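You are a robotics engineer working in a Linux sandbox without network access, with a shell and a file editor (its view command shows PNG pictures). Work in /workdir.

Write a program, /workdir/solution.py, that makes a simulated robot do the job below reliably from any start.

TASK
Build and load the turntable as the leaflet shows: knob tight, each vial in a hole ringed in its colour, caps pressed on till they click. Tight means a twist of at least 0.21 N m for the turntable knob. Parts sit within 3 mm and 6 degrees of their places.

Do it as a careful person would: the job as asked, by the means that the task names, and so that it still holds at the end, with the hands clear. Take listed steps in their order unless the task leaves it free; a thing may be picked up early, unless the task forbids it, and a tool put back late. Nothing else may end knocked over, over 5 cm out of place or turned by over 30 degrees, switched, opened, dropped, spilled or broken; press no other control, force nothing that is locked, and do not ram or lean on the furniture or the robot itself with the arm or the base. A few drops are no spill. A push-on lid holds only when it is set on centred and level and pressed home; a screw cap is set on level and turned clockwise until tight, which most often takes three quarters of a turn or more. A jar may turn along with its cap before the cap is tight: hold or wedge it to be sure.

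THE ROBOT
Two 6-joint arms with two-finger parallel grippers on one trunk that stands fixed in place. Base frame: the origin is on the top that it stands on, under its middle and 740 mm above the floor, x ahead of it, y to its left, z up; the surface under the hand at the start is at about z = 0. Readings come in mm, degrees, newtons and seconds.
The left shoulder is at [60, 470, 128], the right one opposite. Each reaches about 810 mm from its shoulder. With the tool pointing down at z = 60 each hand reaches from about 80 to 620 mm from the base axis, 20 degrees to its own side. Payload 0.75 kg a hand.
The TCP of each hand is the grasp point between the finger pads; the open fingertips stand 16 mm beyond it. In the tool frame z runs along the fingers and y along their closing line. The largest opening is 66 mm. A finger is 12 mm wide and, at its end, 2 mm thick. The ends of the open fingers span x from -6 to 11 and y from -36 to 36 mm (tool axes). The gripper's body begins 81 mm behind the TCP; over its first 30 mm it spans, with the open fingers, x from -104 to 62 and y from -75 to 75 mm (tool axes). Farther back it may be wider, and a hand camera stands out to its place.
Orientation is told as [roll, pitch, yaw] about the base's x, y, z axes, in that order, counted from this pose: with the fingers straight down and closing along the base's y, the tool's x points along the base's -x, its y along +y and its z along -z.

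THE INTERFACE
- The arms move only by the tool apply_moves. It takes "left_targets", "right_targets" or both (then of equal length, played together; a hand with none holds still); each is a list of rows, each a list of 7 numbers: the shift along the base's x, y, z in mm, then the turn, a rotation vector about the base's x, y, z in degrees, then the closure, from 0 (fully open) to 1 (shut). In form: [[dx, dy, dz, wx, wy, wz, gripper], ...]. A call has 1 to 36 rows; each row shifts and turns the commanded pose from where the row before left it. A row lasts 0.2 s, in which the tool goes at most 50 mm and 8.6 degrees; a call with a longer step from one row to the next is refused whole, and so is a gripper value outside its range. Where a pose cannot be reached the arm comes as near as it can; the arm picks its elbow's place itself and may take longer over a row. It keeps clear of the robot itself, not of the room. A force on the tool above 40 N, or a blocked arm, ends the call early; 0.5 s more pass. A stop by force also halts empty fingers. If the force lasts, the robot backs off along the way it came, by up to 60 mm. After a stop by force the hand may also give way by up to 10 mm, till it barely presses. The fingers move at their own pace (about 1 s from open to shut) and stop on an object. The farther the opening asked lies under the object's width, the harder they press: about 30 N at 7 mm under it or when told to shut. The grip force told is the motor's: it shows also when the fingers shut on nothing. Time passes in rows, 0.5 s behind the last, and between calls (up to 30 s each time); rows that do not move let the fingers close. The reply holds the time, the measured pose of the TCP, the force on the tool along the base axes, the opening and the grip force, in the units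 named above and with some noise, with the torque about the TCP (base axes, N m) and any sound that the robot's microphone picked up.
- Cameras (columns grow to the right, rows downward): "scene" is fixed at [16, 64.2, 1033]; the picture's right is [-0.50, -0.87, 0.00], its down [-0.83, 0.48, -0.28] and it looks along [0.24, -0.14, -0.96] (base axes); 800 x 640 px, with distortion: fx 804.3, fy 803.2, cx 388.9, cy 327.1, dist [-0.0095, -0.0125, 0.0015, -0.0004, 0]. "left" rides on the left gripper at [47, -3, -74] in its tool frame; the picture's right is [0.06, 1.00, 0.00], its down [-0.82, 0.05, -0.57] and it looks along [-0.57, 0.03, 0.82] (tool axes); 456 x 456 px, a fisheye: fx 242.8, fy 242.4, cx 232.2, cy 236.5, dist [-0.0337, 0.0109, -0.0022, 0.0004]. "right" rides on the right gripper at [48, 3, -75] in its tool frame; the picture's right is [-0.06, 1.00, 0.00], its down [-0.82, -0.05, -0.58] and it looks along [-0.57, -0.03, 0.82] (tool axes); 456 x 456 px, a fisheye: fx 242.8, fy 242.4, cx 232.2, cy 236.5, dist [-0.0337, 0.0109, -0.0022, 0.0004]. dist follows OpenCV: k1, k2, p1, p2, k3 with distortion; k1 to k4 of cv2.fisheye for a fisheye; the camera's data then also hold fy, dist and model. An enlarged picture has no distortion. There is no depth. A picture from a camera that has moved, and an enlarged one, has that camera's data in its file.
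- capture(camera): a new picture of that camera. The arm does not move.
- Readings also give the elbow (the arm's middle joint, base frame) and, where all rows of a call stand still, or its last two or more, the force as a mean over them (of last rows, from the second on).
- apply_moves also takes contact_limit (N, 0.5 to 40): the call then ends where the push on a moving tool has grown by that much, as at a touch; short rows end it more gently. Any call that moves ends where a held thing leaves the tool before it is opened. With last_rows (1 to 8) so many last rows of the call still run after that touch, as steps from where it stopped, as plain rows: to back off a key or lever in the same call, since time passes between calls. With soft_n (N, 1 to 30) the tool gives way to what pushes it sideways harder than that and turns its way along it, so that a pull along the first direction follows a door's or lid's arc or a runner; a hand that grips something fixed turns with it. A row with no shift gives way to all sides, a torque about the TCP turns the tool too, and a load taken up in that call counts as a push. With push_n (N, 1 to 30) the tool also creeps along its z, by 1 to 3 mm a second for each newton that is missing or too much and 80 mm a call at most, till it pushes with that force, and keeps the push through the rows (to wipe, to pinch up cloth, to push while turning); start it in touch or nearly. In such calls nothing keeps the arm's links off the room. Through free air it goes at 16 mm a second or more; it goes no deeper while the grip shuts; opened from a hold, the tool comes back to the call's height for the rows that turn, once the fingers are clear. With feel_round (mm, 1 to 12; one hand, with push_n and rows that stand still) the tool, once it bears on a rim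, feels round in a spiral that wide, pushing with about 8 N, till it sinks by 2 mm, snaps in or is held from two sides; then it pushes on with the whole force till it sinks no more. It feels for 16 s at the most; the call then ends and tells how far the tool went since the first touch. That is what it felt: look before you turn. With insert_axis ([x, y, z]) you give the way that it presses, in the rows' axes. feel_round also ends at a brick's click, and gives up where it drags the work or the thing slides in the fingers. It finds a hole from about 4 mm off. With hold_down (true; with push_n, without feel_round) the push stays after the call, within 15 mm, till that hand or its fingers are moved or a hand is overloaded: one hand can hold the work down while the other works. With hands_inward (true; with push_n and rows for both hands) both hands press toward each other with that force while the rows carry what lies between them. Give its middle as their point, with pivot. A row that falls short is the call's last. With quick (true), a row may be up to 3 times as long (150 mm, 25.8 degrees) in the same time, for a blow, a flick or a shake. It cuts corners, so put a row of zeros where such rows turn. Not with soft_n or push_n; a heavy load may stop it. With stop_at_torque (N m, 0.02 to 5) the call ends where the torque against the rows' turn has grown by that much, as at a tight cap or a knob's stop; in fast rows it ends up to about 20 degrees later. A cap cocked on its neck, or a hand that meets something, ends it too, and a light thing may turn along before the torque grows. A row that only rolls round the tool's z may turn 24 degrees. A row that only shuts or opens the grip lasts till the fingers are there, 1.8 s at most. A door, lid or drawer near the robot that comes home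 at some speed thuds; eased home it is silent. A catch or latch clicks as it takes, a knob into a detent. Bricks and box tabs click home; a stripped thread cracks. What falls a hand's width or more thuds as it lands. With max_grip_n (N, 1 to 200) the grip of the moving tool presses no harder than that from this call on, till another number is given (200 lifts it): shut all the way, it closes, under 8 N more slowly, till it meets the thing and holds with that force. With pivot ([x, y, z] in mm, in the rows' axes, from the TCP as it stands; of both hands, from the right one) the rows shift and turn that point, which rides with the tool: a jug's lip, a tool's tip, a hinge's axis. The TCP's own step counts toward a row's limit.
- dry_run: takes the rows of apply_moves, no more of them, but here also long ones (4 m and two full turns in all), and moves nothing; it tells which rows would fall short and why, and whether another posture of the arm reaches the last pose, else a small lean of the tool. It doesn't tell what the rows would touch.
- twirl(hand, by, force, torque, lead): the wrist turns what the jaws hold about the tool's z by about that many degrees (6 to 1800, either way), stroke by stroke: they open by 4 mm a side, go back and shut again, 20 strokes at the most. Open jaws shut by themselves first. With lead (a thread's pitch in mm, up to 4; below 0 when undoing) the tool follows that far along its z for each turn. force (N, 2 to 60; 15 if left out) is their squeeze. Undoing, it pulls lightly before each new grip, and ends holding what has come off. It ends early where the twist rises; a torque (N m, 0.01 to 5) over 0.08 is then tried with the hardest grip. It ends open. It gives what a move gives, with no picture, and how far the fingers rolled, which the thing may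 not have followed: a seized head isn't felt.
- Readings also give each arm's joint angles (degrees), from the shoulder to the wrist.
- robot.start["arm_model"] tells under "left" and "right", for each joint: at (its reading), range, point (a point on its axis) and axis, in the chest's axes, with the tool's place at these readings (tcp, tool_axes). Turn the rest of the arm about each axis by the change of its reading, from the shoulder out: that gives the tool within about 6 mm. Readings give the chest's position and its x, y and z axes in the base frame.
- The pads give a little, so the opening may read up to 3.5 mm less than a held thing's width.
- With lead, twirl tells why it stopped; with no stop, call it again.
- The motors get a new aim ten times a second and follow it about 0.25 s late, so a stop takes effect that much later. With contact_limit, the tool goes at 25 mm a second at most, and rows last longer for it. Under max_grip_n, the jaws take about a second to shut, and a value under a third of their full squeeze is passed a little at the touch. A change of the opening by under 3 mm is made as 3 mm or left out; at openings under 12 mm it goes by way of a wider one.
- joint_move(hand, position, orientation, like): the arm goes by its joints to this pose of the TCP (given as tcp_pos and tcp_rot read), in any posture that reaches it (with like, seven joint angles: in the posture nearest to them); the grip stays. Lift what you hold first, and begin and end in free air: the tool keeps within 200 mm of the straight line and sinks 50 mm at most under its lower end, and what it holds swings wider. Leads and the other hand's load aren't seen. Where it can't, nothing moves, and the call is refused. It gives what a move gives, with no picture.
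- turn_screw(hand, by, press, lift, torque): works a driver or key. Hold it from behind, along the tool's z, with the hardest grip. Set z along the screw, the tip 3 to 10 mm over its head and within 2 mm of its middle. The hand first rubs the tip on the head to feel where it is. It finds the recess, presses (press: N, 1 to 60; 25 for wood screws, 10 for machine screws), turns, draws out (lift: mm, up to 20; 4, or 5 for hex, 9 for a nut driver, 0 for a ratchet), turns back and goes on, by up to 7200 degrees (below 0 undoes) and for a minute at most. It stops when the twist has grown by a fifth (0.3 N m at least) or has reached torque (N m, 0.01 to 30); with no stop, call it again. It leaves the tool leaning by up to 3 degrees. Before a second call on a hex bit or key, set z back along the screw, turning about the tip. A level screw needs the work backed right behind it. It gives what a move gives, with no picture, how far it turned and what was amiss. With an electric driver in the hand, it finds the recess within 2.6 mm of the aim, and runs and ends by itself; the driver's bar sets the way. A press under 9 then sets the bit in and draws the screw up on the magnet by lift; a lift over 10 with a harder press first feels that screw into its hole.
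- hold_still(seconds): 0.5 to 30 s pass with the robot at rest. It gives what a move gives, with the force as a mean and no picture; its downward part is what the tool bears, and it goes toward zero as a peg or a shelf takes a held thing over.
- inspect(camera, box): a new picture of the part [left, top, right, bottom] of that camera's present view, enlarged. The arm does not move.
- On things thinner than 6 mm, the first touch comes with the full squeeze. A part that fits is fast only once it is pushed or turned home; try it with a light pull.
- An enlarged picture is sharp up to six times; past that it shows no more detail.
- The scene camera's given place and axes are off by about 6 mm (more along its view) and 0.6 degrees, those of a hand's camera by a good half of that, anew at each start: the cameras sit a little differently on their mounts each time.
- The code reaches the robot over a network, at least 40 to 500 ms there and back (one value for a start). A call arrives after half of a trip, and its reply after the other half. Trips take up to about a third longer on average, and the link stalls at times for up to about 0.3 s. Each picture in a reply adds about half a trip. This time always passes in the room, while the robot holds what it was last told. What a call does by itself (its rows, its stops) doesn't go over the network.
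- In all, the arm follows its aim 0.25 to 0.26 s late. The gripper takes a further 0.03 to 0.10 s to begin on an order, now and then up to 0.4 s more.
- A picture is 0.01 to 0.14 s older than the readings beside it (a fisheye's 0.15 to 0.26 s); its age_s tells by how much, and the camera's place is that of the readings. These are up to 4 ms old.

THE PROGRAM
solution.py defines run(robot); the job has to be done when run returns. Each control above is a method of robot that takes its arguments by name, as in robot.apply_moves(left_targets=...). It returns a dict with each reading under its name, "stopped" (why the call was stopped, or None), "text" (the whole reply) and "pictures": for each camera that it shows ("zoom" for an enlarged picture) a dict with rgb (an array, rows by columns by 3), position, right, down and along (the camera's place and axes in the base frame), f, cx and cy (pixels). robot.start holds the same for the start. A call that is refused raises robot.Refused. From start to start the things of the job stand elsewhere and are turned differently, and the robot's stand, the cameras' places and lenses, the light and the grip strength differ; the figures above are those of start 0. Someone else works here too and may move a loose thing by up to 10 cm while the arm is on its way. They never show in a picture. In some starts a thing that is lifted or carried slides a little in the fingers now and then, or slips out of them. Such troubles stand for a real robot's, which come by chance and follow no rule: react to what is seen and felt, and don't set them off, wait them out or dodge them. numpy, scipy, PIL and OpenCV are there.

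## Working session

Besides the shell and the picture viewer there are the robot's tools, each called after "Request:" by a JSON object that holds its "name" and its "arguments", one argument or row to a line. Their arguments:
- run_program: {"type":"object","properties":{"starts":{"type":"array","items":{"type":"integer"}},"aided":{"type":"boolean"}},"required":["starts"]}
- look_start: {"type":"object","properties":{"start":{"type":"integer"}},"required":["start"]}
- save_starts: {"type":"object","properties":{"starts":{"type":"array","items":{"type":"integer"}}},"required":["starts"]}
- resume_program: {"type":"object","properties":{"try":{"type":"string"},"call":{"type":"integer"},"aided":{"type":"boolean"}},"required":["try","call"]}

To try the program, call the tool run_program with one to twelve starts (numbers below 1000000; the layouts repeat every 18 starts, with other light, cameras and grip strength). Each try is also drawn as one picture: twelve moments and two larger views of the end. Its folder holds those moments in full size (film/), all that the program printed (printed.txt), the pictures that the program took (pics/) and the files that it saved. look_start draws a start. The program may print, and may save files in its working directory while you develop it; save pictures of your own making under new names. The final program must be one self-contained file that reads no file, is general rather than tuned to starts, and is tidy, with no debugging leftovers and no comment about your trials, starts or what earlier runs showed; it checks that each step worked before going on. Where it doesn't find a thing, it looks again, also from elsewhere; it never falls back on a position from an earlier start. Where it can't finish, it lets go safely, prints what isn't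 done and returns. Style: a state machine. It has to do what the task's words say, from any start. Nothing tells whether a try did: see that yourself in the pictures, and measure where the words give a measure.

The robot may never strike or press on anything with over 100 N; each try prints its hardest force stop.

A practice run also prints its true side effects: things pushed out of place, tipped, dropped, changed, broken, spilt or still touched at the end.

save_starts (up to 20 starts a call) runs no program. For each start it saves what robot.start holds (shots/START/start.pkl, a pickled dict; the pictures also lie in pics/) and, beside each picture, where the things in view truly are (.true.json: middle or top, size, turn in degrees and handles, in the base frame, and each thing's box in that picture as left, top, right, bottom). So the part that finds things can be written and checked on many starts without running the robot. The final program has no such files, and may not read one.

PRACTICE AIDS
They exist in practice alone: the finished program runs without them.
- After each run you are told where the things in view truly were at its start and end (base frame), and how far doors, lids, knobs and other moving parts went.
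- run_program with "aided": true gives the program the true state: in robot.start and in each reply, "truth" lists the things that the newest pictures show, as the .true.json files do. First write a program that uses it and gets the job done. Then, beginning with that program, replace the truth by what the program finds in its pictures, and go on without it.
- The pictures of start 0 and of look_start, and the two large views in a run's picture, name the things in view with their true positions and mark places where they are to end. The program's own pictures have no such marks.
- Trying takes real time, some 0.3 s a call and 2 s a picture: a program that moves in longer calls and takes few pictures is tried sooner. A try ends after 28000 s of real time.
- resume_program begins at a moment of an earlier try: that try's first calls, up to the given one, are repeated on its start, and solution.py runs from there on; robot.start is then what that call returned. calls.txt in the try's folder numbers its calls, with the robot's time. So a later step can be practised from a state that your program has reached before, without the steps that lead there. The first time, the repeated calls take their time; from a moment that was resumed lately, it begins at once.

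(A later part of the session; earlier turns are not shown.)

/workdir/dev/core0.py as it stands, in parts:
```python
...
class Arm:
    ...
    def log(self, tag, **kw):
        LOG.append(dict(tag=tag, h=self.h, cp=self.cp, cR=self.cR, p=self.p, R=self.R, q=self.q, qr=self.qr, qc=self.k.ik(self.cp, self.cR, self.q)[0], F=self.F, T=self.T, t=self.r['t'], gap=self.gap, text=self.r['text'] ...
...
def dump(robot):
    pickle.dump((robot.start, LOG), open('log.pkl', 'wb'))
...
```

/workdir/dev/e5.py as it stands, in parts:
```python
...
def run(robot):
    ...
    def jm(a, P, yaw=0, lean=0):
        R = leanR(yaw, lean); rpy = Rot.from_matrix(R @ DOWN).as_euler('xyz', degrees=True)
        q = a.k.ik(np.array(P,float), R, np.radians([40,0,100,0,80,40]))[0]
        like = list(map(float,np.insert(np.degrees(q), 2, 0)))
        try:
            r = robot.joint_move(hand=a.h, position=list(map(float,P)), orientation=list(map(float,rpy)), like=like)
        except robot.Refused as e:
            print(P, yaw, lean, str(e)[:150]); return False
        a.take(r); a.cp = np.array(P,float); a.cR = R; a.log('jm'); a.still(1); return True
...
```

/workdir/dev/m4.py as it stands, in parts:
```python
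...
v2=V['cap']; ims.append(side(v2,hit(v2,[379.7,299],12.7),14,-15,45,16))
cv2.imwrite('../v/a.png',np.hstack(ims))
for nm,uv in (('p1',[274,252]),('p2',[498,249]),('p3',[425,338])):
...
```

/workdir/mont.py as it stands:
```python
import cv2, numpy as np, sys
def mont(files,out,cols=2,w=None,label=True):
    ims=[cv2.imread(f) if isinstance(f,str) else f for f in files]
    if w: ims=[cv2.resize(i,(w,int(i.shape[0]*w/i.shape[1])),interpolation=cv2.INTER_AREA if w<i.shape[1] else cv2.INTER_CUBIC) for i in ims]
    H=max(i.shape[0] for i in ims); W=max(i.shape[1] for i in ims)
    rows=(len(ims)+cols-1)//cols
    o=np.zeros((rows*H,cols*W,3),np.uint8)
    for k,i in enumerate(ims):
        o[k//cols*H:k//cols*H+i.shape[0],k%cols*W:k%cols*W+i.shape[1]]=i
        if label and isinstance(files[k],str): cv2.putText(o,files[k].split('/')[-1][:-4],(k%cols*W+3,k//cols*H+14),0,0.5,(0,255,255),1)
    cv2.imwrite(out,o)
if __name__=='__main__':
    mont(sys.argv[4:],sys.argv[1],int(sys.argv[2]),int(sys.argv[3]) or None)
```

View /workdir/v/a.png

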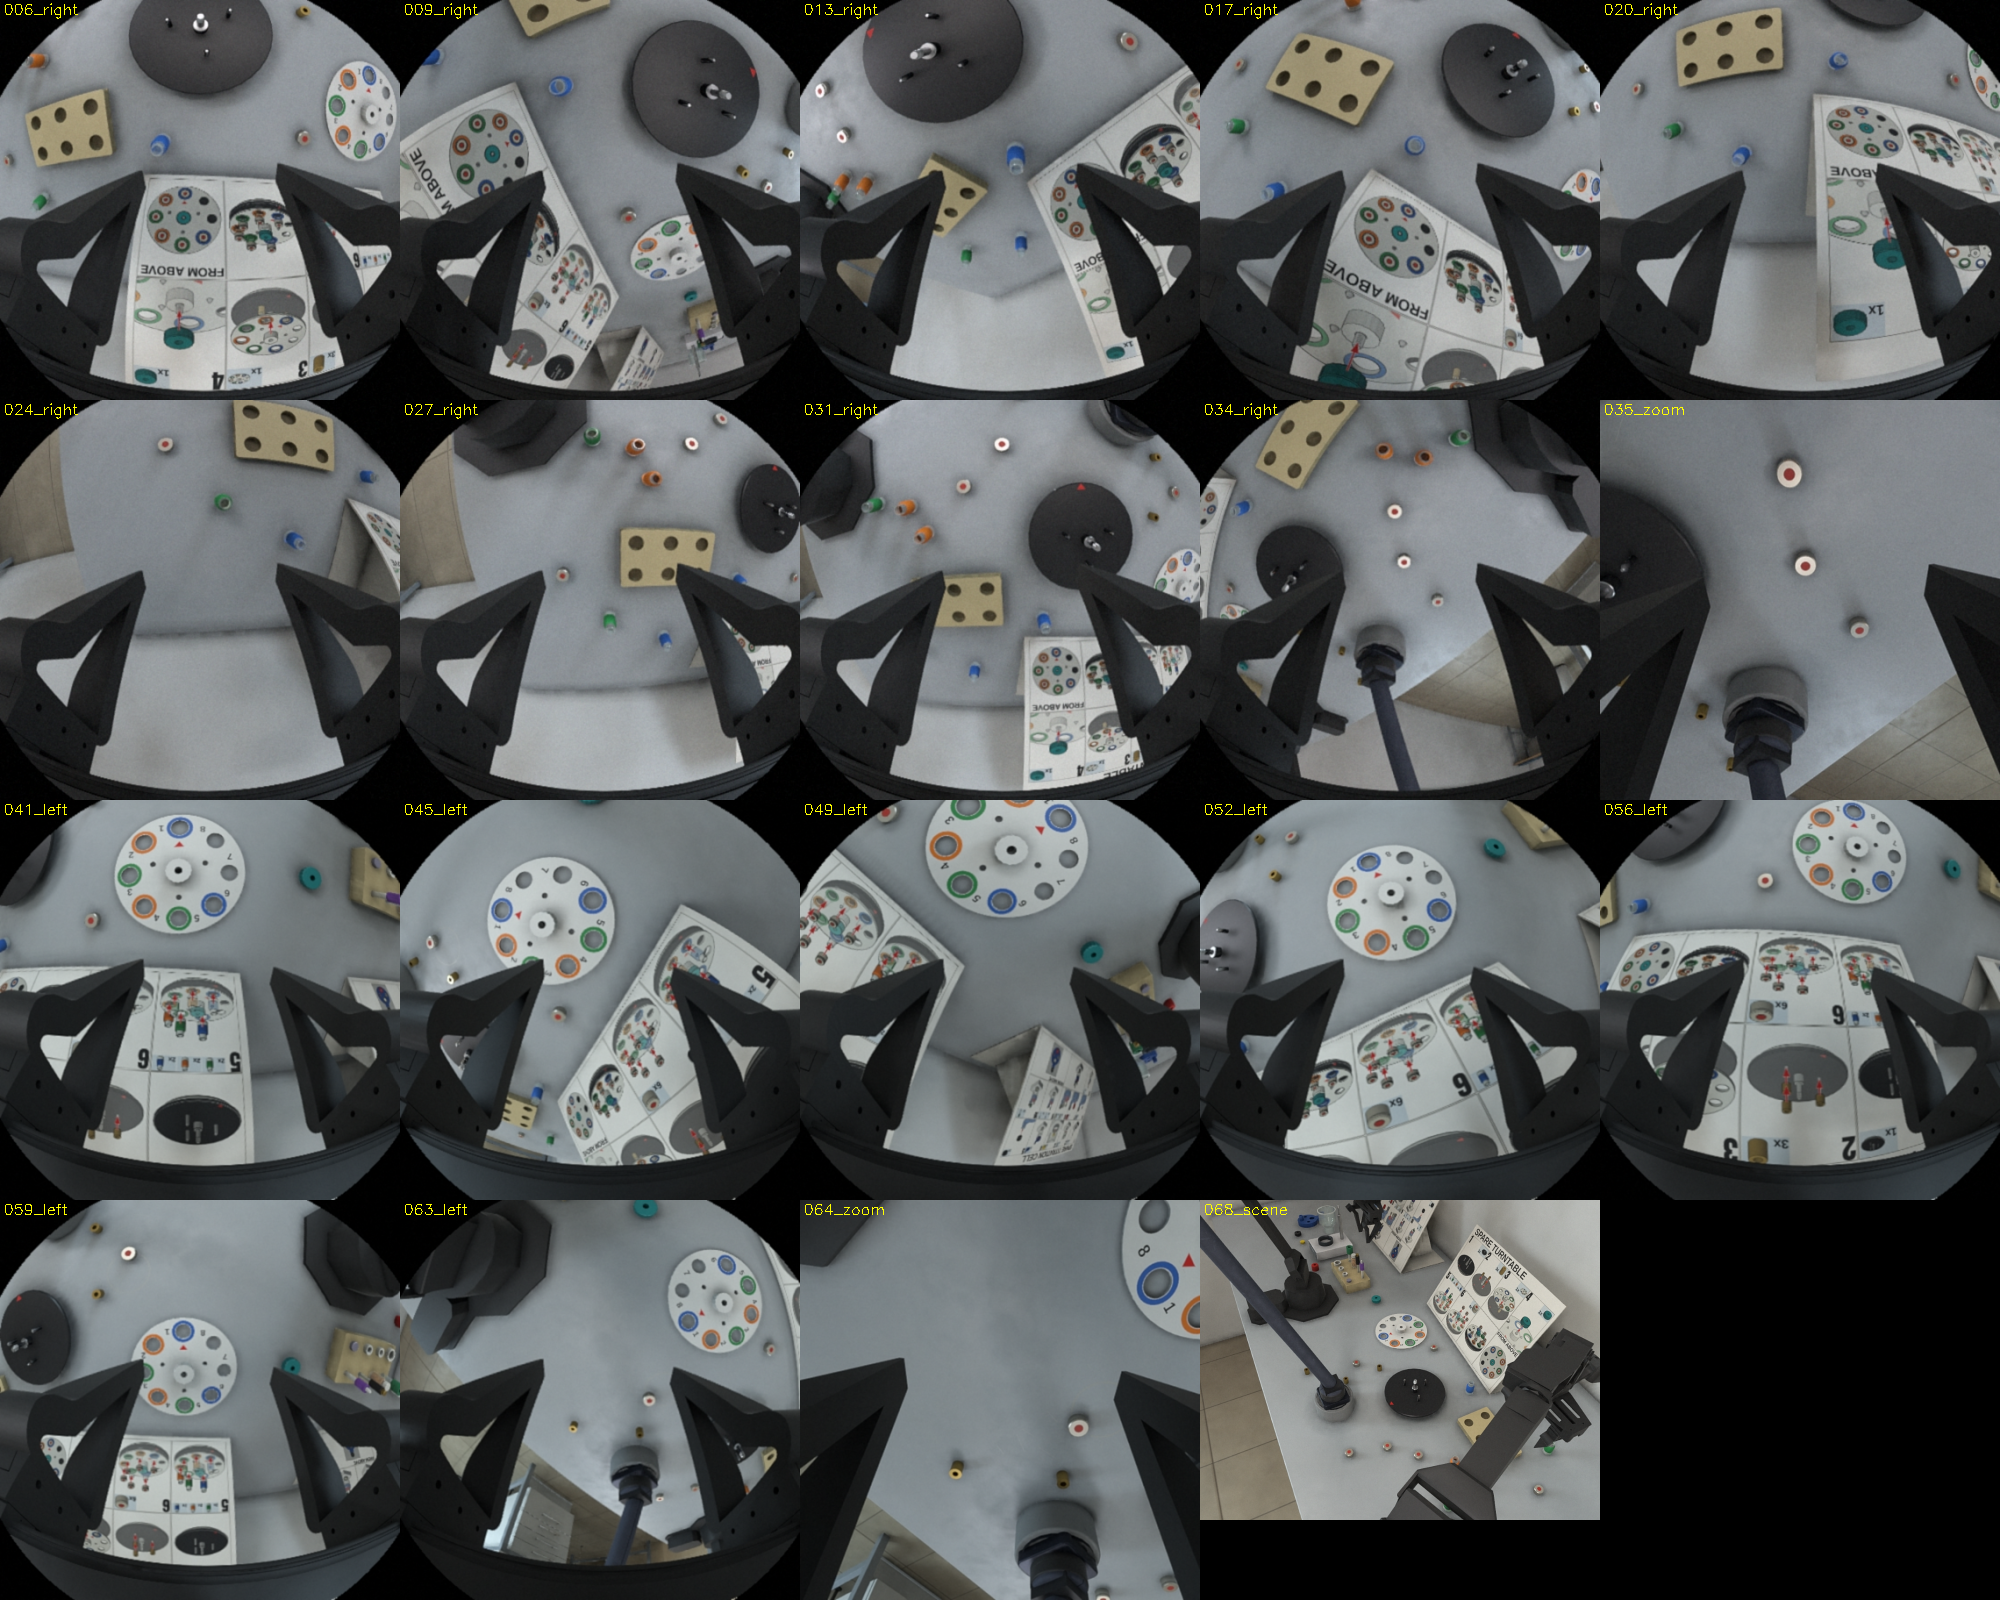

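```bash
cd /workdir; mkdir -p src; cat > src/a_head.py <<'EOF'
"""Build and load the turntable as the leaflet shows.

Order of work: three spacers on the pins, the hole plate (arrow over arrow), the
knob, six vials in the rings of their colour, six caps.  Lengths are in mm and
angles in radians, in the base frame, unless a name says otherwise.
"""
import itertools
from dataclasses import dataclass, field

import cv2
import numpy as np
from scipy.optimize import least_squares
from scipy.spatial.transform import Rotation

DEG = np.pi / 180
EYE = np.eye(3)
UP = EYE[2]
DOWN = np.diag([-1.0, 1.0, -1.0])       # tool axes with the fingers straight down

# The parts, each in its own frame: origin under its middle, x toward its red arrow.
DISC_R = 82.0
BASE_TOP, PIN_TOP, SPINDLE_TOP = 25.0, 48.5, 69.0
PIN_CIRCLE, PIN_ANGLES = 34.0, (70 * DEG, 180 * DEG, 290 * DEG)
PLATE_SEAT, PLATE_THICK, HUB_TOP = 41.0, 4.0, 18.0
HOLE_CIRCLE, HOLE_R, RING_R = 62.0, 11.05, 16.1
VIALS = ('blue', 'green', 'orange')
RADIUS = dict(spacer=7.0, knob=15.5, cap=10.0, plate=15.5, **dict.fromkeys(VIALS, 10.25))
HEIGHT = dict(spacer=16.0, knob=16.0, cap=12.7, plate=HUB_TOP, **dict.fromkeys(VIALS, 45.0))

# A colour is told by a weighted sum of red, green and blue; hues are in degrees.
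TINT = dict(blue=(-.7, -.3, 1), green=(-.6, 1, -.4), orange=(1, 0, -1), spacer=(.6, .4, -1),
            knob=(-1, .5, .5), red=(1, -.5, -.5), light=(.33, .34, .33), dark=(-.33, -.34, -.33))
HUES = dict(red=(-20, 13), orange=(13, 34), spacer=(34, 62), green=(100, 160), knob=(160, 197),
            blue=(197, 240))

TIP = 16.0                              # the fingertips stand this far beyond the TCP
FULL_GAP = 66.0


# ---------------------------------------------------------------- geometry

def rot(vector):
    return cv2.Rodrigues(np.asarray(vector, float))[0]


def rot_vector(matrix):
    return Rotation.from_matrix(matrix).as_rotvec()


def rot_z(angle):
    return rot(UP * angle)


def nearest_rotation(matrix):
    u, _, vt = np.linalg.svd(matrix)
    return u @ vt


def wrap(angle):
    return (angle + np.pi) % (2 * np.pi) - np.pi


def norm(vector):
    return np.linalg.norm(vector, axis=-1)


def polar(radius, angle, z=0.0):
    return np.stack(np.broadcast_arrays(radius * np.cos(angle), radius * np.sin(angle), z), -1)


def around(count):
    return np.arange(count) * 2 * np.pi / count


def flat(vector, z=0.0):
    return np.array([vector[0], vector[1], z], float)


def swing(source, target):
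    """The smallest rotation that turns one unit vector onto another."""
    axis = np.cross(source, target)
    return rot(axis / (norm(axis) + 1e-12) * np.arctan2(norm(axis), source @ target))


class Pose:
    """A place p and axes R.  `a @ b` chains poses, `a(points)` maps points."""

    def __init__(self, p=(0, 0, 0), R=EYE):
        self.p, self.R = np.array(p, float), np.array(R, float)

    def __matmul__(self, other):
        return Pose(self(other.p), self.R @ other.R)

    def __call__(self, points):
        return np.asarray(points, float) @ self.R.T + self.p

    @property
    def inv(self):
        return Pose(-self.p @ self.R, self.R.T)

    @property
    def yaw(self):
        return np.arctan2(self.R[1, 0] - self.R[0, 1], self.R[0, 0] + self.R[1, 1])

    @property
    def tilt(self):
        return np.arccos(np.clip(self.R[2, 2], -1, 1))

    def shifted(self, shift):
        return Pose(self.p + shift, self.R)

    def raised(self, height):
        return self.shifted(UP * height)

    def levelled(self, z):
        return Pose(flat(self.p, z), rot_z(self.yaw))


def pin_place(index):
    return polar(PIN_CIRCLE, PIN_ANGLES[index], BASE_TOP)


def hole_place(index):
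    return polar(HOLE_CIRCLE, index * np.pi / 4, PLATE_THICK)


EOF
cat > src/b_vision.py <<'EOF'
# ---------------------------------------------------------------- pictures

# Corners of one finger in the tool frame, y counted outward from its pad.
FINGER = np.array([[7, 0, 16], [7, 2, 16], [-3, 0, 16], [-3, 2, 16], [22, 0, -36], [22, 19, -36],
                   [29, 0, -45], [29, 22, -45], [-25, 0, -55], [-25, 22, -55],
                   [29, 0, -66], [29, 24, -66]], float)


class View:
    """A picture, white-balanced, with the pose of its camera."""

    def __init__(self, picture, camera=None):
        self.told = Pose(picture['position'], nearest_rotation(
            np.array([picture['right'], picture['down'], picture['along']], float).T))
        self.camera = camera or self.told
        self.focal = np.array([picture['f'], picture.get('fy', picture['f'])], float)
        self.middle = np.array([picture['cx'], picture['cy']], float)
        self.model, self.dist = picture.get('model'), picture.get('dist')
        image = cv2.GaussianBlur(np.asarray(picture['rgb'], np.float32), (0, 0), .7)
        self.size = np.array(image.shape[1::-1])
        self.clear = np.ones(image.shape[:2], np.uint8)
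        self.clear[[0, 1, -2, -1]] = self.clear[:, [0, 1, -2, -1]] = 0
        if self.model == 'fisheye':
            pixels = np.dstack(np.meshgrid(*map(np.arange, self.size)))
            self.clear[norm((pixels - self.middle) / self.focal) > 1.02] = 0
        sample = image[::3, ::3].reshape(-1, 3)
        sample = sample[sample.mean(1) > .5 * np.percentile(sample.mean(1), 90)] + 1
        gain = np.ones(3, np.float32)
        for spread in (.45, .25, .15):
            colour = sample * gain
            grey = sample[np.ptp(colour, axis=1) < spread * colour.max(1)]
            if len(grey) > 200:
                gain = 1 / np.median(grey / grey.mean(1, keepdims=True), axis=0)
        self.image = image * gain

    def pixel(self, points):
        x = self.camera.inv(points)
        if self.model == 'fisheye':
            radius = norm(x[..., :2]) + 1e-9
            angle = np.arctan2(radius, x[..., 2])
            plane = x[..., :2] * (angle * np.polyval([*self.dist[::-1], 1], angle ** 2) / radius)[..., None]
        else:
            plane = x[..., :2] / np.maximum(x[..., 2:], 1e-3)
            if self.model == 'radial':
                square = (plane ** 2).sum(-1, keepdims=True).clip(0, 1)
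                plane = plane * (1 + square * (self.dist[0] + square * self.dist[1]))
        return np.clip(plane * self.focal + self.middle, -9000, 9000)

    def ray(self, pixel):
        plane = (np.asarray(pixel, float) - self.middle) / self.focal
        if self.model == 'fisheye':
            angle = radius = norm(plane) + 1e-9
            for _ in range(5):
                angle = radius / np.polyval([*self.dist[::-1], 1], angle ** 2)
            plane = plane * (np.tan(angle) / radius)[..., None]
        x = np.concatenate([plane, np.ones_like(plane[..., :1])], -1)
        return x / norm(x)[..., None] @ self.camera.R.T

    def ground(self, pixel, z):
        """Where the sight line through a pixel meets the level z."""
        ray = self.ray(pixel)
        return self.camera.p + ray * ((z - self.camera.p[2]) / np.minimum(ray[..., 2], -1e-3))[..., None]

    def scale(self, point):
        """Pixels per mm at a point."""
        step = np.cross(point - self.camera.p, self.camera.R[:, 1])
        return norm(self.pixel(point + step / norm(step)) - self.pixel(point))

    def sample(self, pixels, image=None):
        image = self.image if image is None else image
        grid = np.asarray(pixels, np.float32)
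        values = cv2.remap(image, grid.reshape(-1, grid.shape[-2], 2), None, cv2.INTER_LINEAR)
        return values.reshape(grid.shape[:-1] + image.shape[2:])

    def shows(self, points):
        return self.sample(self.pixel(np.atleast_2d(points)), self.clear) > 0

    def silhouette(self, points):
        """Mask of the convex body that the points span."""
        points = np.asarray(points, float)
        if self.model == 'fisheye' and len(points) < 20:
            share = np.linspace(0, 1, 6)[:, None, None, None]
            points = (points[:, None] * share + points[None] * (1 - share)).reshape(-1, 3)
        points = points[self.camera.inv(points)[:, 2] > 3]
        mask = np.zeros_like(self.clear)
        if len(points) > 2:
            cv2.fillConvexPoly(mask, cv2.convexHull(np.int32(self.pixel(points) * 8)), 1, shift=3)
        return mask

    def hide(self, points, margin=2):
        kernel = np.ones((2 * margin + 1,) * 2, np.uint8)
        self.clear[cv2.dilate(self.silhouette(points), kernel) > 0] = 0

    def hide_fingers(self, tool, gap):
        for side in (-1, 1):
            corners = tool((FINGER + [0, gap / 2, 0]) * [1, side, 1])
            self.hide(corners[[0, 1, 2, 3, 4, 5, 8, 9]])
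            self.hide(corners[4:])
        self.hide(tool([[x, y, z] for x in (-100, 20) for y in (-75, 75) for z in (-66, -80)]))

    def chart(self, middle, half, step, z):
        """The picture laid out on the level z (rows along x): colours, mask, points."""
        span = np.arange(-half, half + step / 2, step)
        points = flat(middle, z) + np.stack(np.broadcast_arrays(span[:, None], span[None], 0.0), -1)
        pixels = self.pixel(points)
        return self.sample(pixels), self.sample(pixels, self.clear) > 0, points


def hue_and_saturation(colours):
    colours = np.asarray(colours, np.float32)
    hue = cv2.cvtColor(colours.reshape(-1, 1, 3), cv2.COLOR_RGB2HSV)[:, 0, 0].reshape(colours.shape[:-1])
    return (hue + 60) % 360 - 60, np.ptp(colours, axis=-1) / (colours.max(-1) + 25)


def has_colour(colours, name, least=.22):
    hue, saturation = hue_and_saturation(colours)
    return (hue >= HUES[name][0]) & (hue < HUES[name][1]) & (saturation > least)


# ---------------------------------------------------------------- shapes
# A shape maps the camera's place (in the part's frame) to rows of edge samples:
# point, tangent, direction in which the tint falls off, tint.

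def edges(points, tangents, outward, tint):
    return np.hstack(np.broadcast_arrays(points, tangents, outward, np.array(TINT[tint], float)))


def circle(radius, z, tint, angles, middle=(0, 0, 0)):
    return edges(polar(radius, angles, z) + flat(middle), polar(1, angles + np.pi / 2), polar(1, angles), tint)


def facing(eye, width, count):
    """Angles of an arc that faces the eye."""
    return np.arctan2(eye[1], eye[0]) + np.linspace(-width, width, count)


def flanks(radius, low, high, tint, eye, count=10):
    """The two straight edges of a cylinder's outline."""
    if norm(eye[:2]) < 1.3 * radius:
        return np.zeros((0, 12))
    angles = np.repeat(facing(eye, np.arccos(radius / norm(eye[:2])), 2), count)
    heights = np.tile(np.linspace(low, high, count), 2)
    return edges(polar(radius, angles, heights), UP, polar(1, angles), tint)


def outline(profile, tint, eye, count):
    """The curved edges of the outline of a convex turned body; profile: (radius, z)."""
    radius, z = np.array(profile, float).T
    angles = around(count)
    toward = polar(1, angles) @ eye
    sight = np.arctan2(radius - toward[:, None], np.abs(eye[2] - z))
    corner = sight.argmax(1)
    return circle(radius[corner], z[corner], tint, angles)


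def arrow(start, end, half_width):
    corners = np.array([[start[0], -half_width, start[1]], [end, 0, start[1]], [start[0], half_width, start[1]]])
    rows = []
    for a, b in zip(corners, np.roll(corners, -1, 0)):
        along = (b - a) / norm(b - a)
        rows.append(edges(a + np.linspace(.25, .75, 6)[:, None] * (b - a), along, np.cross(along, UP), 'red'))
    return np.vstack(rows)


def base_shape(eye):
    rim = outline([(80.2, BASE_TOP), (81.75, BASE_TOP - 1.6), (81.75, BASE_TOP - 6.4)], 'dark', eye, 120)
    return np.vstack([rim, arrow((70.0, BASE_TOP), 78.5, 6.0)])


def plate_shape(colours):
    rows = [arrow((34.0, PLATE_THICK), 42.0, 6.0)]
    for index, colour in enumerate(colours):
        radius = RING_R if colour else HOLE_R
        rows.append(circle(radius, PLATE_THICK, colour or 'dark', around(32), hole_place(index)))
    rows = np.vstack(rows)
    return lambda eye: rows


def spacer_shape(eye):
    return np.vstack([outline([(7, 16), (7, 0)], 'spacer', eye, 48), flanks(7, 2, 14, 'spacer', eye, 8),
                      circle(3.5, 16, 'dark', around(24))])


def knob_shape(eye):
    return np.vstack([outline([(15, 16), (15.5, 15.2), (15.5, 5)], 'knob', eye, 72),
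                      circle(4.3, 16, 'dark', around(32))])


def cap_shape(eye):
    return np.vstack([circle(4.4, HEIGHT['cap'], 'red', around(40))])


def vial_shape(colour):
    def shape(eye):
        band = outline([(7.6, 35.3), (10.25, 32), (10.25, 12)], colour, eye, 48)
        mouth = circle(7.5, 35.3, colour, facing(eye, 1.2, 16)) * np.repeat([1, 1, -1, 1], 3)
        return np.vstack([band[band[:, 2] < 33], flanks(10.25, 14, 30, colour, eye), mouth])
    return shape


SHAPES = dict(spacer=spacer_shape, knob=knob_shape, cap=cap_shape, **{c: vial_shape(c) for c in VIALS})


def body(kind, pose, low=0.0, high=None, radius=None):
    """Points on the two rims of a part, or of a slice of it."""
    heights = np.array([[low], [HEIGHT[kind] if high is None else high]])
    return pose(polar(radius or RADIUS[kind], around(16), heights).reshape(-1, 3))


# ---------------------------------------------------------------- fitting

@dataclass
class Fit:
    pose: Pose
    share: float        # of the edge samples in view, the share that found its edge
    count: int          # edge samples in view


def find_edges(view, rows, pose, reach):
    """For each edge sample: the pixel of the best edge near it, its normal, seen?, found?"""
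    points = pose(rows[:, :3])
    pixels = view.pixel(points)
    along = view.pixel(points + .05 * rows[:, 3:6] @ pose.R.T) - pixels
    outward = view.pixel(points + .05 * rows[:, 6:9] @ pose.R.T) - pixels
    along /= norm(along)[:, None] + 1e-12
    normals = along[:, ::-1] * [1, -1]
    normals *= np.where((normals * outward).sum(1) < 0, -1, 1)[:, None]
    steps = np.arange(-np.ceil(reach) - 1.5, np.ceil(reach) + 1.6, .5)
    line = pixels[:, None] + steps[:, None] * normals[:, None]
    colours = sum(view.sample(line + k * along[:, None]) for k in (-1, 0, 1)) / 3
    clear = view.sample(line, view.clear) > 0
    tint = (colours * rows[:, None, 9:]).sum(2)
    fall = (tint[:, :-4] - tint[:, 4:]) * (clear[:, :-4] & clear[:, 4:])
    steps = steps[2:-2]
    best = (fall * np.exp(-.4 * (steps / reach) ** 2))[:, 1:-1].argmax(1) + 1
    index = np.arange(len(rows))
    before, peak, after = (fall[index, best + k] for k in (-1, 0, 1))
    offset = steps[best] + .5 * np.clip(.5 * (before - after) / np.minimum(before - 2 * peak + after, -1e-6), -1, 1)
    seen = clear[:, clear.shape[1] // 2]
    brightness = colours[index, best + 2].max(1)
    found = seen & (peak > .045 * brightness + 2.5) & (peak >= .98 * np.maximum(before, after))
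    return pixels + offset[:, None] * normals, normals, seen, found


def fit_shape(view, shape, guess, spread, reach, axes=EYE):
    """Fit a shape to the edges in a view.

    spread: how far the pose may lie from the guess (3 shifts, 3 turns in degrees, along
    `axes`).  reach: how far (mm) from the guess the first search for edges goes.
    """
    weight = 1 / (np.array(spread, float) * [1, 1, 1, DEG, DEG, DEG]) ** 2
    scale = view.scale(guess.p)
    finest = max(1.5, .3 * scale)
    reaches = [finest] * 2
    while reaches[0] < reach * scale:
        reaches.insert(0, reaches[0] * 1.5)
    pose = guess
    for reach in reaches:
        rows = shape(pose.inv(view.camera.p))
        targets, normals, seen, found = find_edges(view, rows, pose, reach)
        if found.sum() < 6:
            return Fit(pose, 0.0, int(seen.sum()))
        for width in (.6, .4, .3):
            points = pose(rows[found, :3])
            pixels = view.pixel(points)
            miss = ((targets[found] - pixels) * normals[found]).sum(1)
            slope = np.stack([((view.pixel(points + .01 * axis) - pixels) * normals[found]).sum(1) / .01
                              for axis in EYE], 1)
            jacobian = np.hstack([slope @ axes, np.cross(points - pose.p, slope) @ axes])
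            trust = 1 / (1 + (miss / (width * reach)) ** 2) ** 2 / (.4 * reach) ** 2
            drift = np.r_[(pose.p - guess.p) @ axes, rot_vector(pose.R @ guess.R.T) @ axes]
            step = np.linalg.solve(jacobian.T * trust @ jacobian + np.diag(weight),
                                   jacobian.T @ (trust * miss) - weight * drift)
            pose = Pose(pose.p + axes @ step[:3], rot(axes @ step[3:]) @ pose.R)
    return Fit(pose, (np.abs(miss) < .55 * finest).sum() / max(seen.sum(), 1), int(seen.sum()))


# ---------------------------------------------------------------- finding the two discs

def disc_peaks(values, mask, step, inner, outer, count=3):
    """Chart cells where the mean of the values in one ring most exceeds that in another."""
    span = np.arange(-int(outer[1] / step), int(outer[1] / step) + 1) * step
    distance = np.hypot(span[:, None], span[None])
    mask = mask.astype(np.float32)
    means, shares = [], []
    for low, high in (inner, outer):
        kernel = ((distance >= low) & (distance < high)).astype(np.float32)
        total, share = (cv2.filter2D(a, -1, kernel / kernel.sum(), borderType=cv2.BORDER_CONSTANT)
                        for a in (values.astype(np.float32) * mask, mask))
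        means.append(total / (share + 1e-3))
        shares.append(share)
    score = (means[0] - means[1]) * (shares[0] > .6) * (shares[1] > .45)
    for _ in range(count):
        cell = np.unravel_index(score.argmax(), score.shape)
        if score[cell] <= 0:
            return
        yield cell
        cv2.circle(score, (int(cell[1]), int(cell[0])), int(25 / step), 0, -1)


def arrow_angle(view, pose, radius, z):
    """Direction of the red arrow on a disc, in the disc's frame; None if none shows."""
    angles = around(360)
    points = pose(polar(radius + np.array([[-1.5], [0], [1.5]]), angles, z))
    red = (has_colour(view.sample(view.pixel(points)), 'red', .3) & view.shows(points)).sum(0)
    near = sum(np.roll(red, k) for k in range(-5, 6))
    if near.max() < 6:
        return None
    peak = angles[near.argmax()]
    offsets = wrap(angles - peak)
    return peak + np.average(offsets, weights=red * (np.abs(offsets) < 12 * DEG))


def search_base(view, middle, half, slack):
    """The base anywhere within `half` of a point; slack: the camera's doubt in degrees."""
    colours, mask, points = view.chart(middle, half + 100, 3.0, BASE_TOP)
    dark = -np.log(colours.max(2) + 20)
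    for cell in disc_peaks(dark, mask, 3.0, (50, 78), (88, 104)):
        spread = [20, 20, 3 * slack, slack, slack, .01]
        fit = fit_shape(view, lambda eye: base_shape(eye)[:120], Pose(flat(points[cell])), spread, 14)
        angle = arrow_angle(view, fit.pose, 73, BASE_TOP) if fit.share > .7 and fit.count > 65 else None
        if angle is not None:
            fit = fit_shape(view, base_shape, fit.pose @ Pose(R=rot_z(angle)), [20, 20, 20, 9, 9, 5], 1.5)
            if fit.share > .7:
                return fit
    return None


def ring_colours(view, pose):
    """The colour of the ring round each of the eight holes (None for none), or None if unsure."""
    names = []
    for index in range(8):
        points = pose(hole_place(index) + polar(14, around(24)))
        colours = view.sample(view.pixel(points))[view.shows(points)]
        if len(colours) < 8:
            return None
        votes = {name: has_colour(colours, name, .16).mean() for name in VIALS}
        best = max(votes, key=votes.get)
        names.append(best if votes[best] > .4 else None)
    return names


def search_plate(view, middle, half, slack, z=0.0, colours=None):
    """The plate anywhere within `half` of a point: (fit, ring colours) or None."""
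    chart, mask, points = view.chart(middle, half + 100, 2.0, z + PLATE_THICK)
    tinted = sum(has_colour(chart, name) for name in VIALS)
    rings = np.array([hole_place(index) + polar(14, around(10)) for index in range(8)]).reshape(-1, 3)
    turns = np.array([rings @ rot_z(angle).T for angle in around(72)[:9]])
    shifts = np.array(list(itertools.product(np.arange(-9, 10, 3.0), np.arange(-9, 10, 3.0), [0])))
    vivid = cv2.GaussianBlur(np.float32(sum(has_colour(view.image, name) for name in VIALS)), (0, 0), 1)
    spread = [20, 20, 3 * slack, slack, slack, 10]
    for cell in disc_peaks(tinted, mask, 2.0, (46, 78), (84, 100)):
        places = flat(points[cell], z) + shifts
        score = view.sample(view.pixel(places[:, None, None] + turns), vivid).mean(2)
        place, turn = np.unravel_index(score.argmax(), score.shape)
        pose = Pose(places[place], rot_z(turn * 5 * DEG))
        for reach in (5, 2.5):
            names = ring_colours(view, pose)
            if names and sum(map(bool, names)) > 3:
                pose = fit_shape(view, lambda eye: plate_shape(names)(eye)[18:], pose, spread, reach).pose
        angle = arrow_angle(view, pose, 37, PLATE_THICK)
        if angle is None:
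            continue
        pose = pose @ Pose(R=rot_z(round(angle / (np.pi / 4)) * np.pi / 4))
        names = colours or ring_colours(view, pose)
        if names and sorted(filter(None, names)) == sorted(VIALS * 2):
            fit = fit_shape(view, plate_shape(names), pose, [20, 20, 20, 9, 9, 5], 2.5)
            if fit.share > .6 and fit.count > 130:
                return fit, names
    return None


EOF
cat > dev/lib.py <<'EOF'
import glob,pickle,sys,time
for f in sorted(glob.glob('/workdir/src/[a-y]_*.py')): exec(compile(open(f).read(),f,'exec'))
np.set_printoptions(precision=2,suppress=True,linewidth=220,sign=' ',floatmode='fixed')
def load(n=''):
    d=sorted(glob.glob('/workdir/runs/*%s*'%n))[-1] if not n.startswith('/') else n
    return pickle.load(open(d+'/log.pkl','rb'))
def overlay(view,items=(),sc=2,mask=True):
    im=np.clip(view.image[...,::-1],0,255).astype(np.uint8)
    im=cv2.resize(im,None,fx=sc,fy=sc,interpolation=cv2.INTER_CUBIC)
    if mask:
        cs,_=cv2.findContours(cv2.resize(view.clear,None,fx=sc,fy=sc,interpolation=cv2.INTER_NEAREST),cv2.RETR_LIST,cv2.CHAIN_APPROX_SIMPLE); cv2.drawContours(im,cs,-1,(0,200,200),1)
    for shape,pose in items:
        rows=shape(pose.inv(view.camera.p)); fin=max(1.5,.3*view.scale(pose.p))
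        t,n,seen,found=find_edges(view,rows,pose,fin); u=view.pixel(pose(rows[:,:3])); ok=found&(np.abs(((t-u)*n).sum(1))<.55*fin)
        for p,s,o in zip((u+.5)*sc-.5,seen,ok):
            if s: cv2.circle(im,(int(p[0]*16),int(p[1]*16)),20,(0,255,0) if o else (255,0,255),-1,cv2.LINE_AA,4)
    return im
sys.path.insert(0,'/workdir')
from mont import mont
EOF
cat > dev/t1.py <<'EOF'
from lib import *
out={}
for d in sorted(glob.glob('/workdir/runs/008*')):
    st,L=load(d); T={t['name']:t for t in st['truth']}; ims=[]; obs=[]
    for l in L:
        if l['tag']!='pic' or l['name']!='sweep': continue
        v=View(l['pic']); v.hide_fingers(Pose(l['p'],l['R']),66); t0=time.time()
        b=search_base(v,[300,0],250,5); p=search_plate(v,[300,150],250,5); it=[]; s=''
        if b: it.append((base_shape,b.pose)); s+=' B %s t%.1f y%.1f s%.2f n%d'%((b.pose.p-flat(T['turntable base']['centre'])).round(),b.pose.tilt/DEG,wrap(b.pose.yaw-(T['turntable base']['yaw']-90)*DEG)/DEG,b.share,b.count); obs.append((l,'base',v.told.inv@b.pose,b.count))
        if p: it.append((plate_shape(p[1]),p[0].pose)); f=p[0]; s+=' P %s t%.1f y%.1f s%.2f n%d %s'%((f.pose.p-flat(T['hole plate']['centre'])).round(),f.pose.tilt/DEG,wrap(f.pose.yaw-(T['hole plate']['yaw']-90)*DEG)/DEG,f.share,f.count,''.join((x or '-')[0] for x in p[1])); obs.append((l,'plate',v.told.inv@f.pose,f.count))
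        if len(sys.argv)>1 and d.endswith('t'+sys.argv[1]): print(l['h'][0],s.replace('.00',''),round(time.time()-t0,2))
        ims.append(overlay(v,it,1))
    print(d[-8:],''.join(o[0]['h'][0]+o[1][0].upper()+' ' for o in obs))
    if len(sys.argv)>1 and d.endswith('t'+sys.argv[1]): mont(ims,'../v/a.png',4)
    out[d]=[(l['h'],l['q'],View(l['pic']).told.p,View(l['pic']).told.R,k,r.p,r.R,n) for l,k,r,n in obs]
pickle.dump(out,open('obs008.pkl','wb'))
EOF
cd dev; python3 t1.py 0
```

```text
r  B [ -5 -16  -4] t2.9 y0.5 s0.83 n132 0.24
r  B [ -1 -13  -4] t2.9 y0.3 s0.80 n127 0.22
r  B [ -5 -16  -4] t2.8 y-2.2 s0.86 n138 0.22
r  B [ -5 -13  -1] t2.6 y0.3 s0.82 n108 0.21
r  0.23
r  0.22
r  0.23
r  B [ -4 -16 -13] t2.2 y-2.6 s0.85 n84 0.21
r  0.24
l  P [15 21 -6] t5.0 y-1.8 s0.95 n274 bogogb-- 0.25
l  P [ 9 13 -7] t4.4 y-2.1 s0.93 n274 bogogb-- 0.27
l  P [20 23 -0] t5.1 y-1.7 s0.93 n274 bogogb-- 0.27
l  B [  8  16 -23] t5.5 y1.1 s0.80 n91 P [12 16 -2] t5.2 y-1.6 s0.94 n255 bogogb-- 0.25
l  B [ 15  20 -20] t5.3 y-2.1 s0.88 n138 P [16 20 -0] t5.2 y-0.7 s0.95 n274 bogogb-- 0.24
l  P [ 26  18   2] t5.0 y-1.6 s0.91 n274 bogogb-- 0.25
l  0.22
8_start0 rB rB rB rB rB lP lP lP lB lP lB lP lP 
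_start10 rB rB rB rB rB rP rB lP lP lP lP lP 
_start13 rB rB rB rB rB rB rB lP lP lP 
_start17 rB rP rB rB rB rB rB rB lP lP lP lP 
8_start2 rB rB rB rB rB rB rB lP lP lP lB lP 
8_start6 rP rB rB lP lP lP lB lP lP 
```

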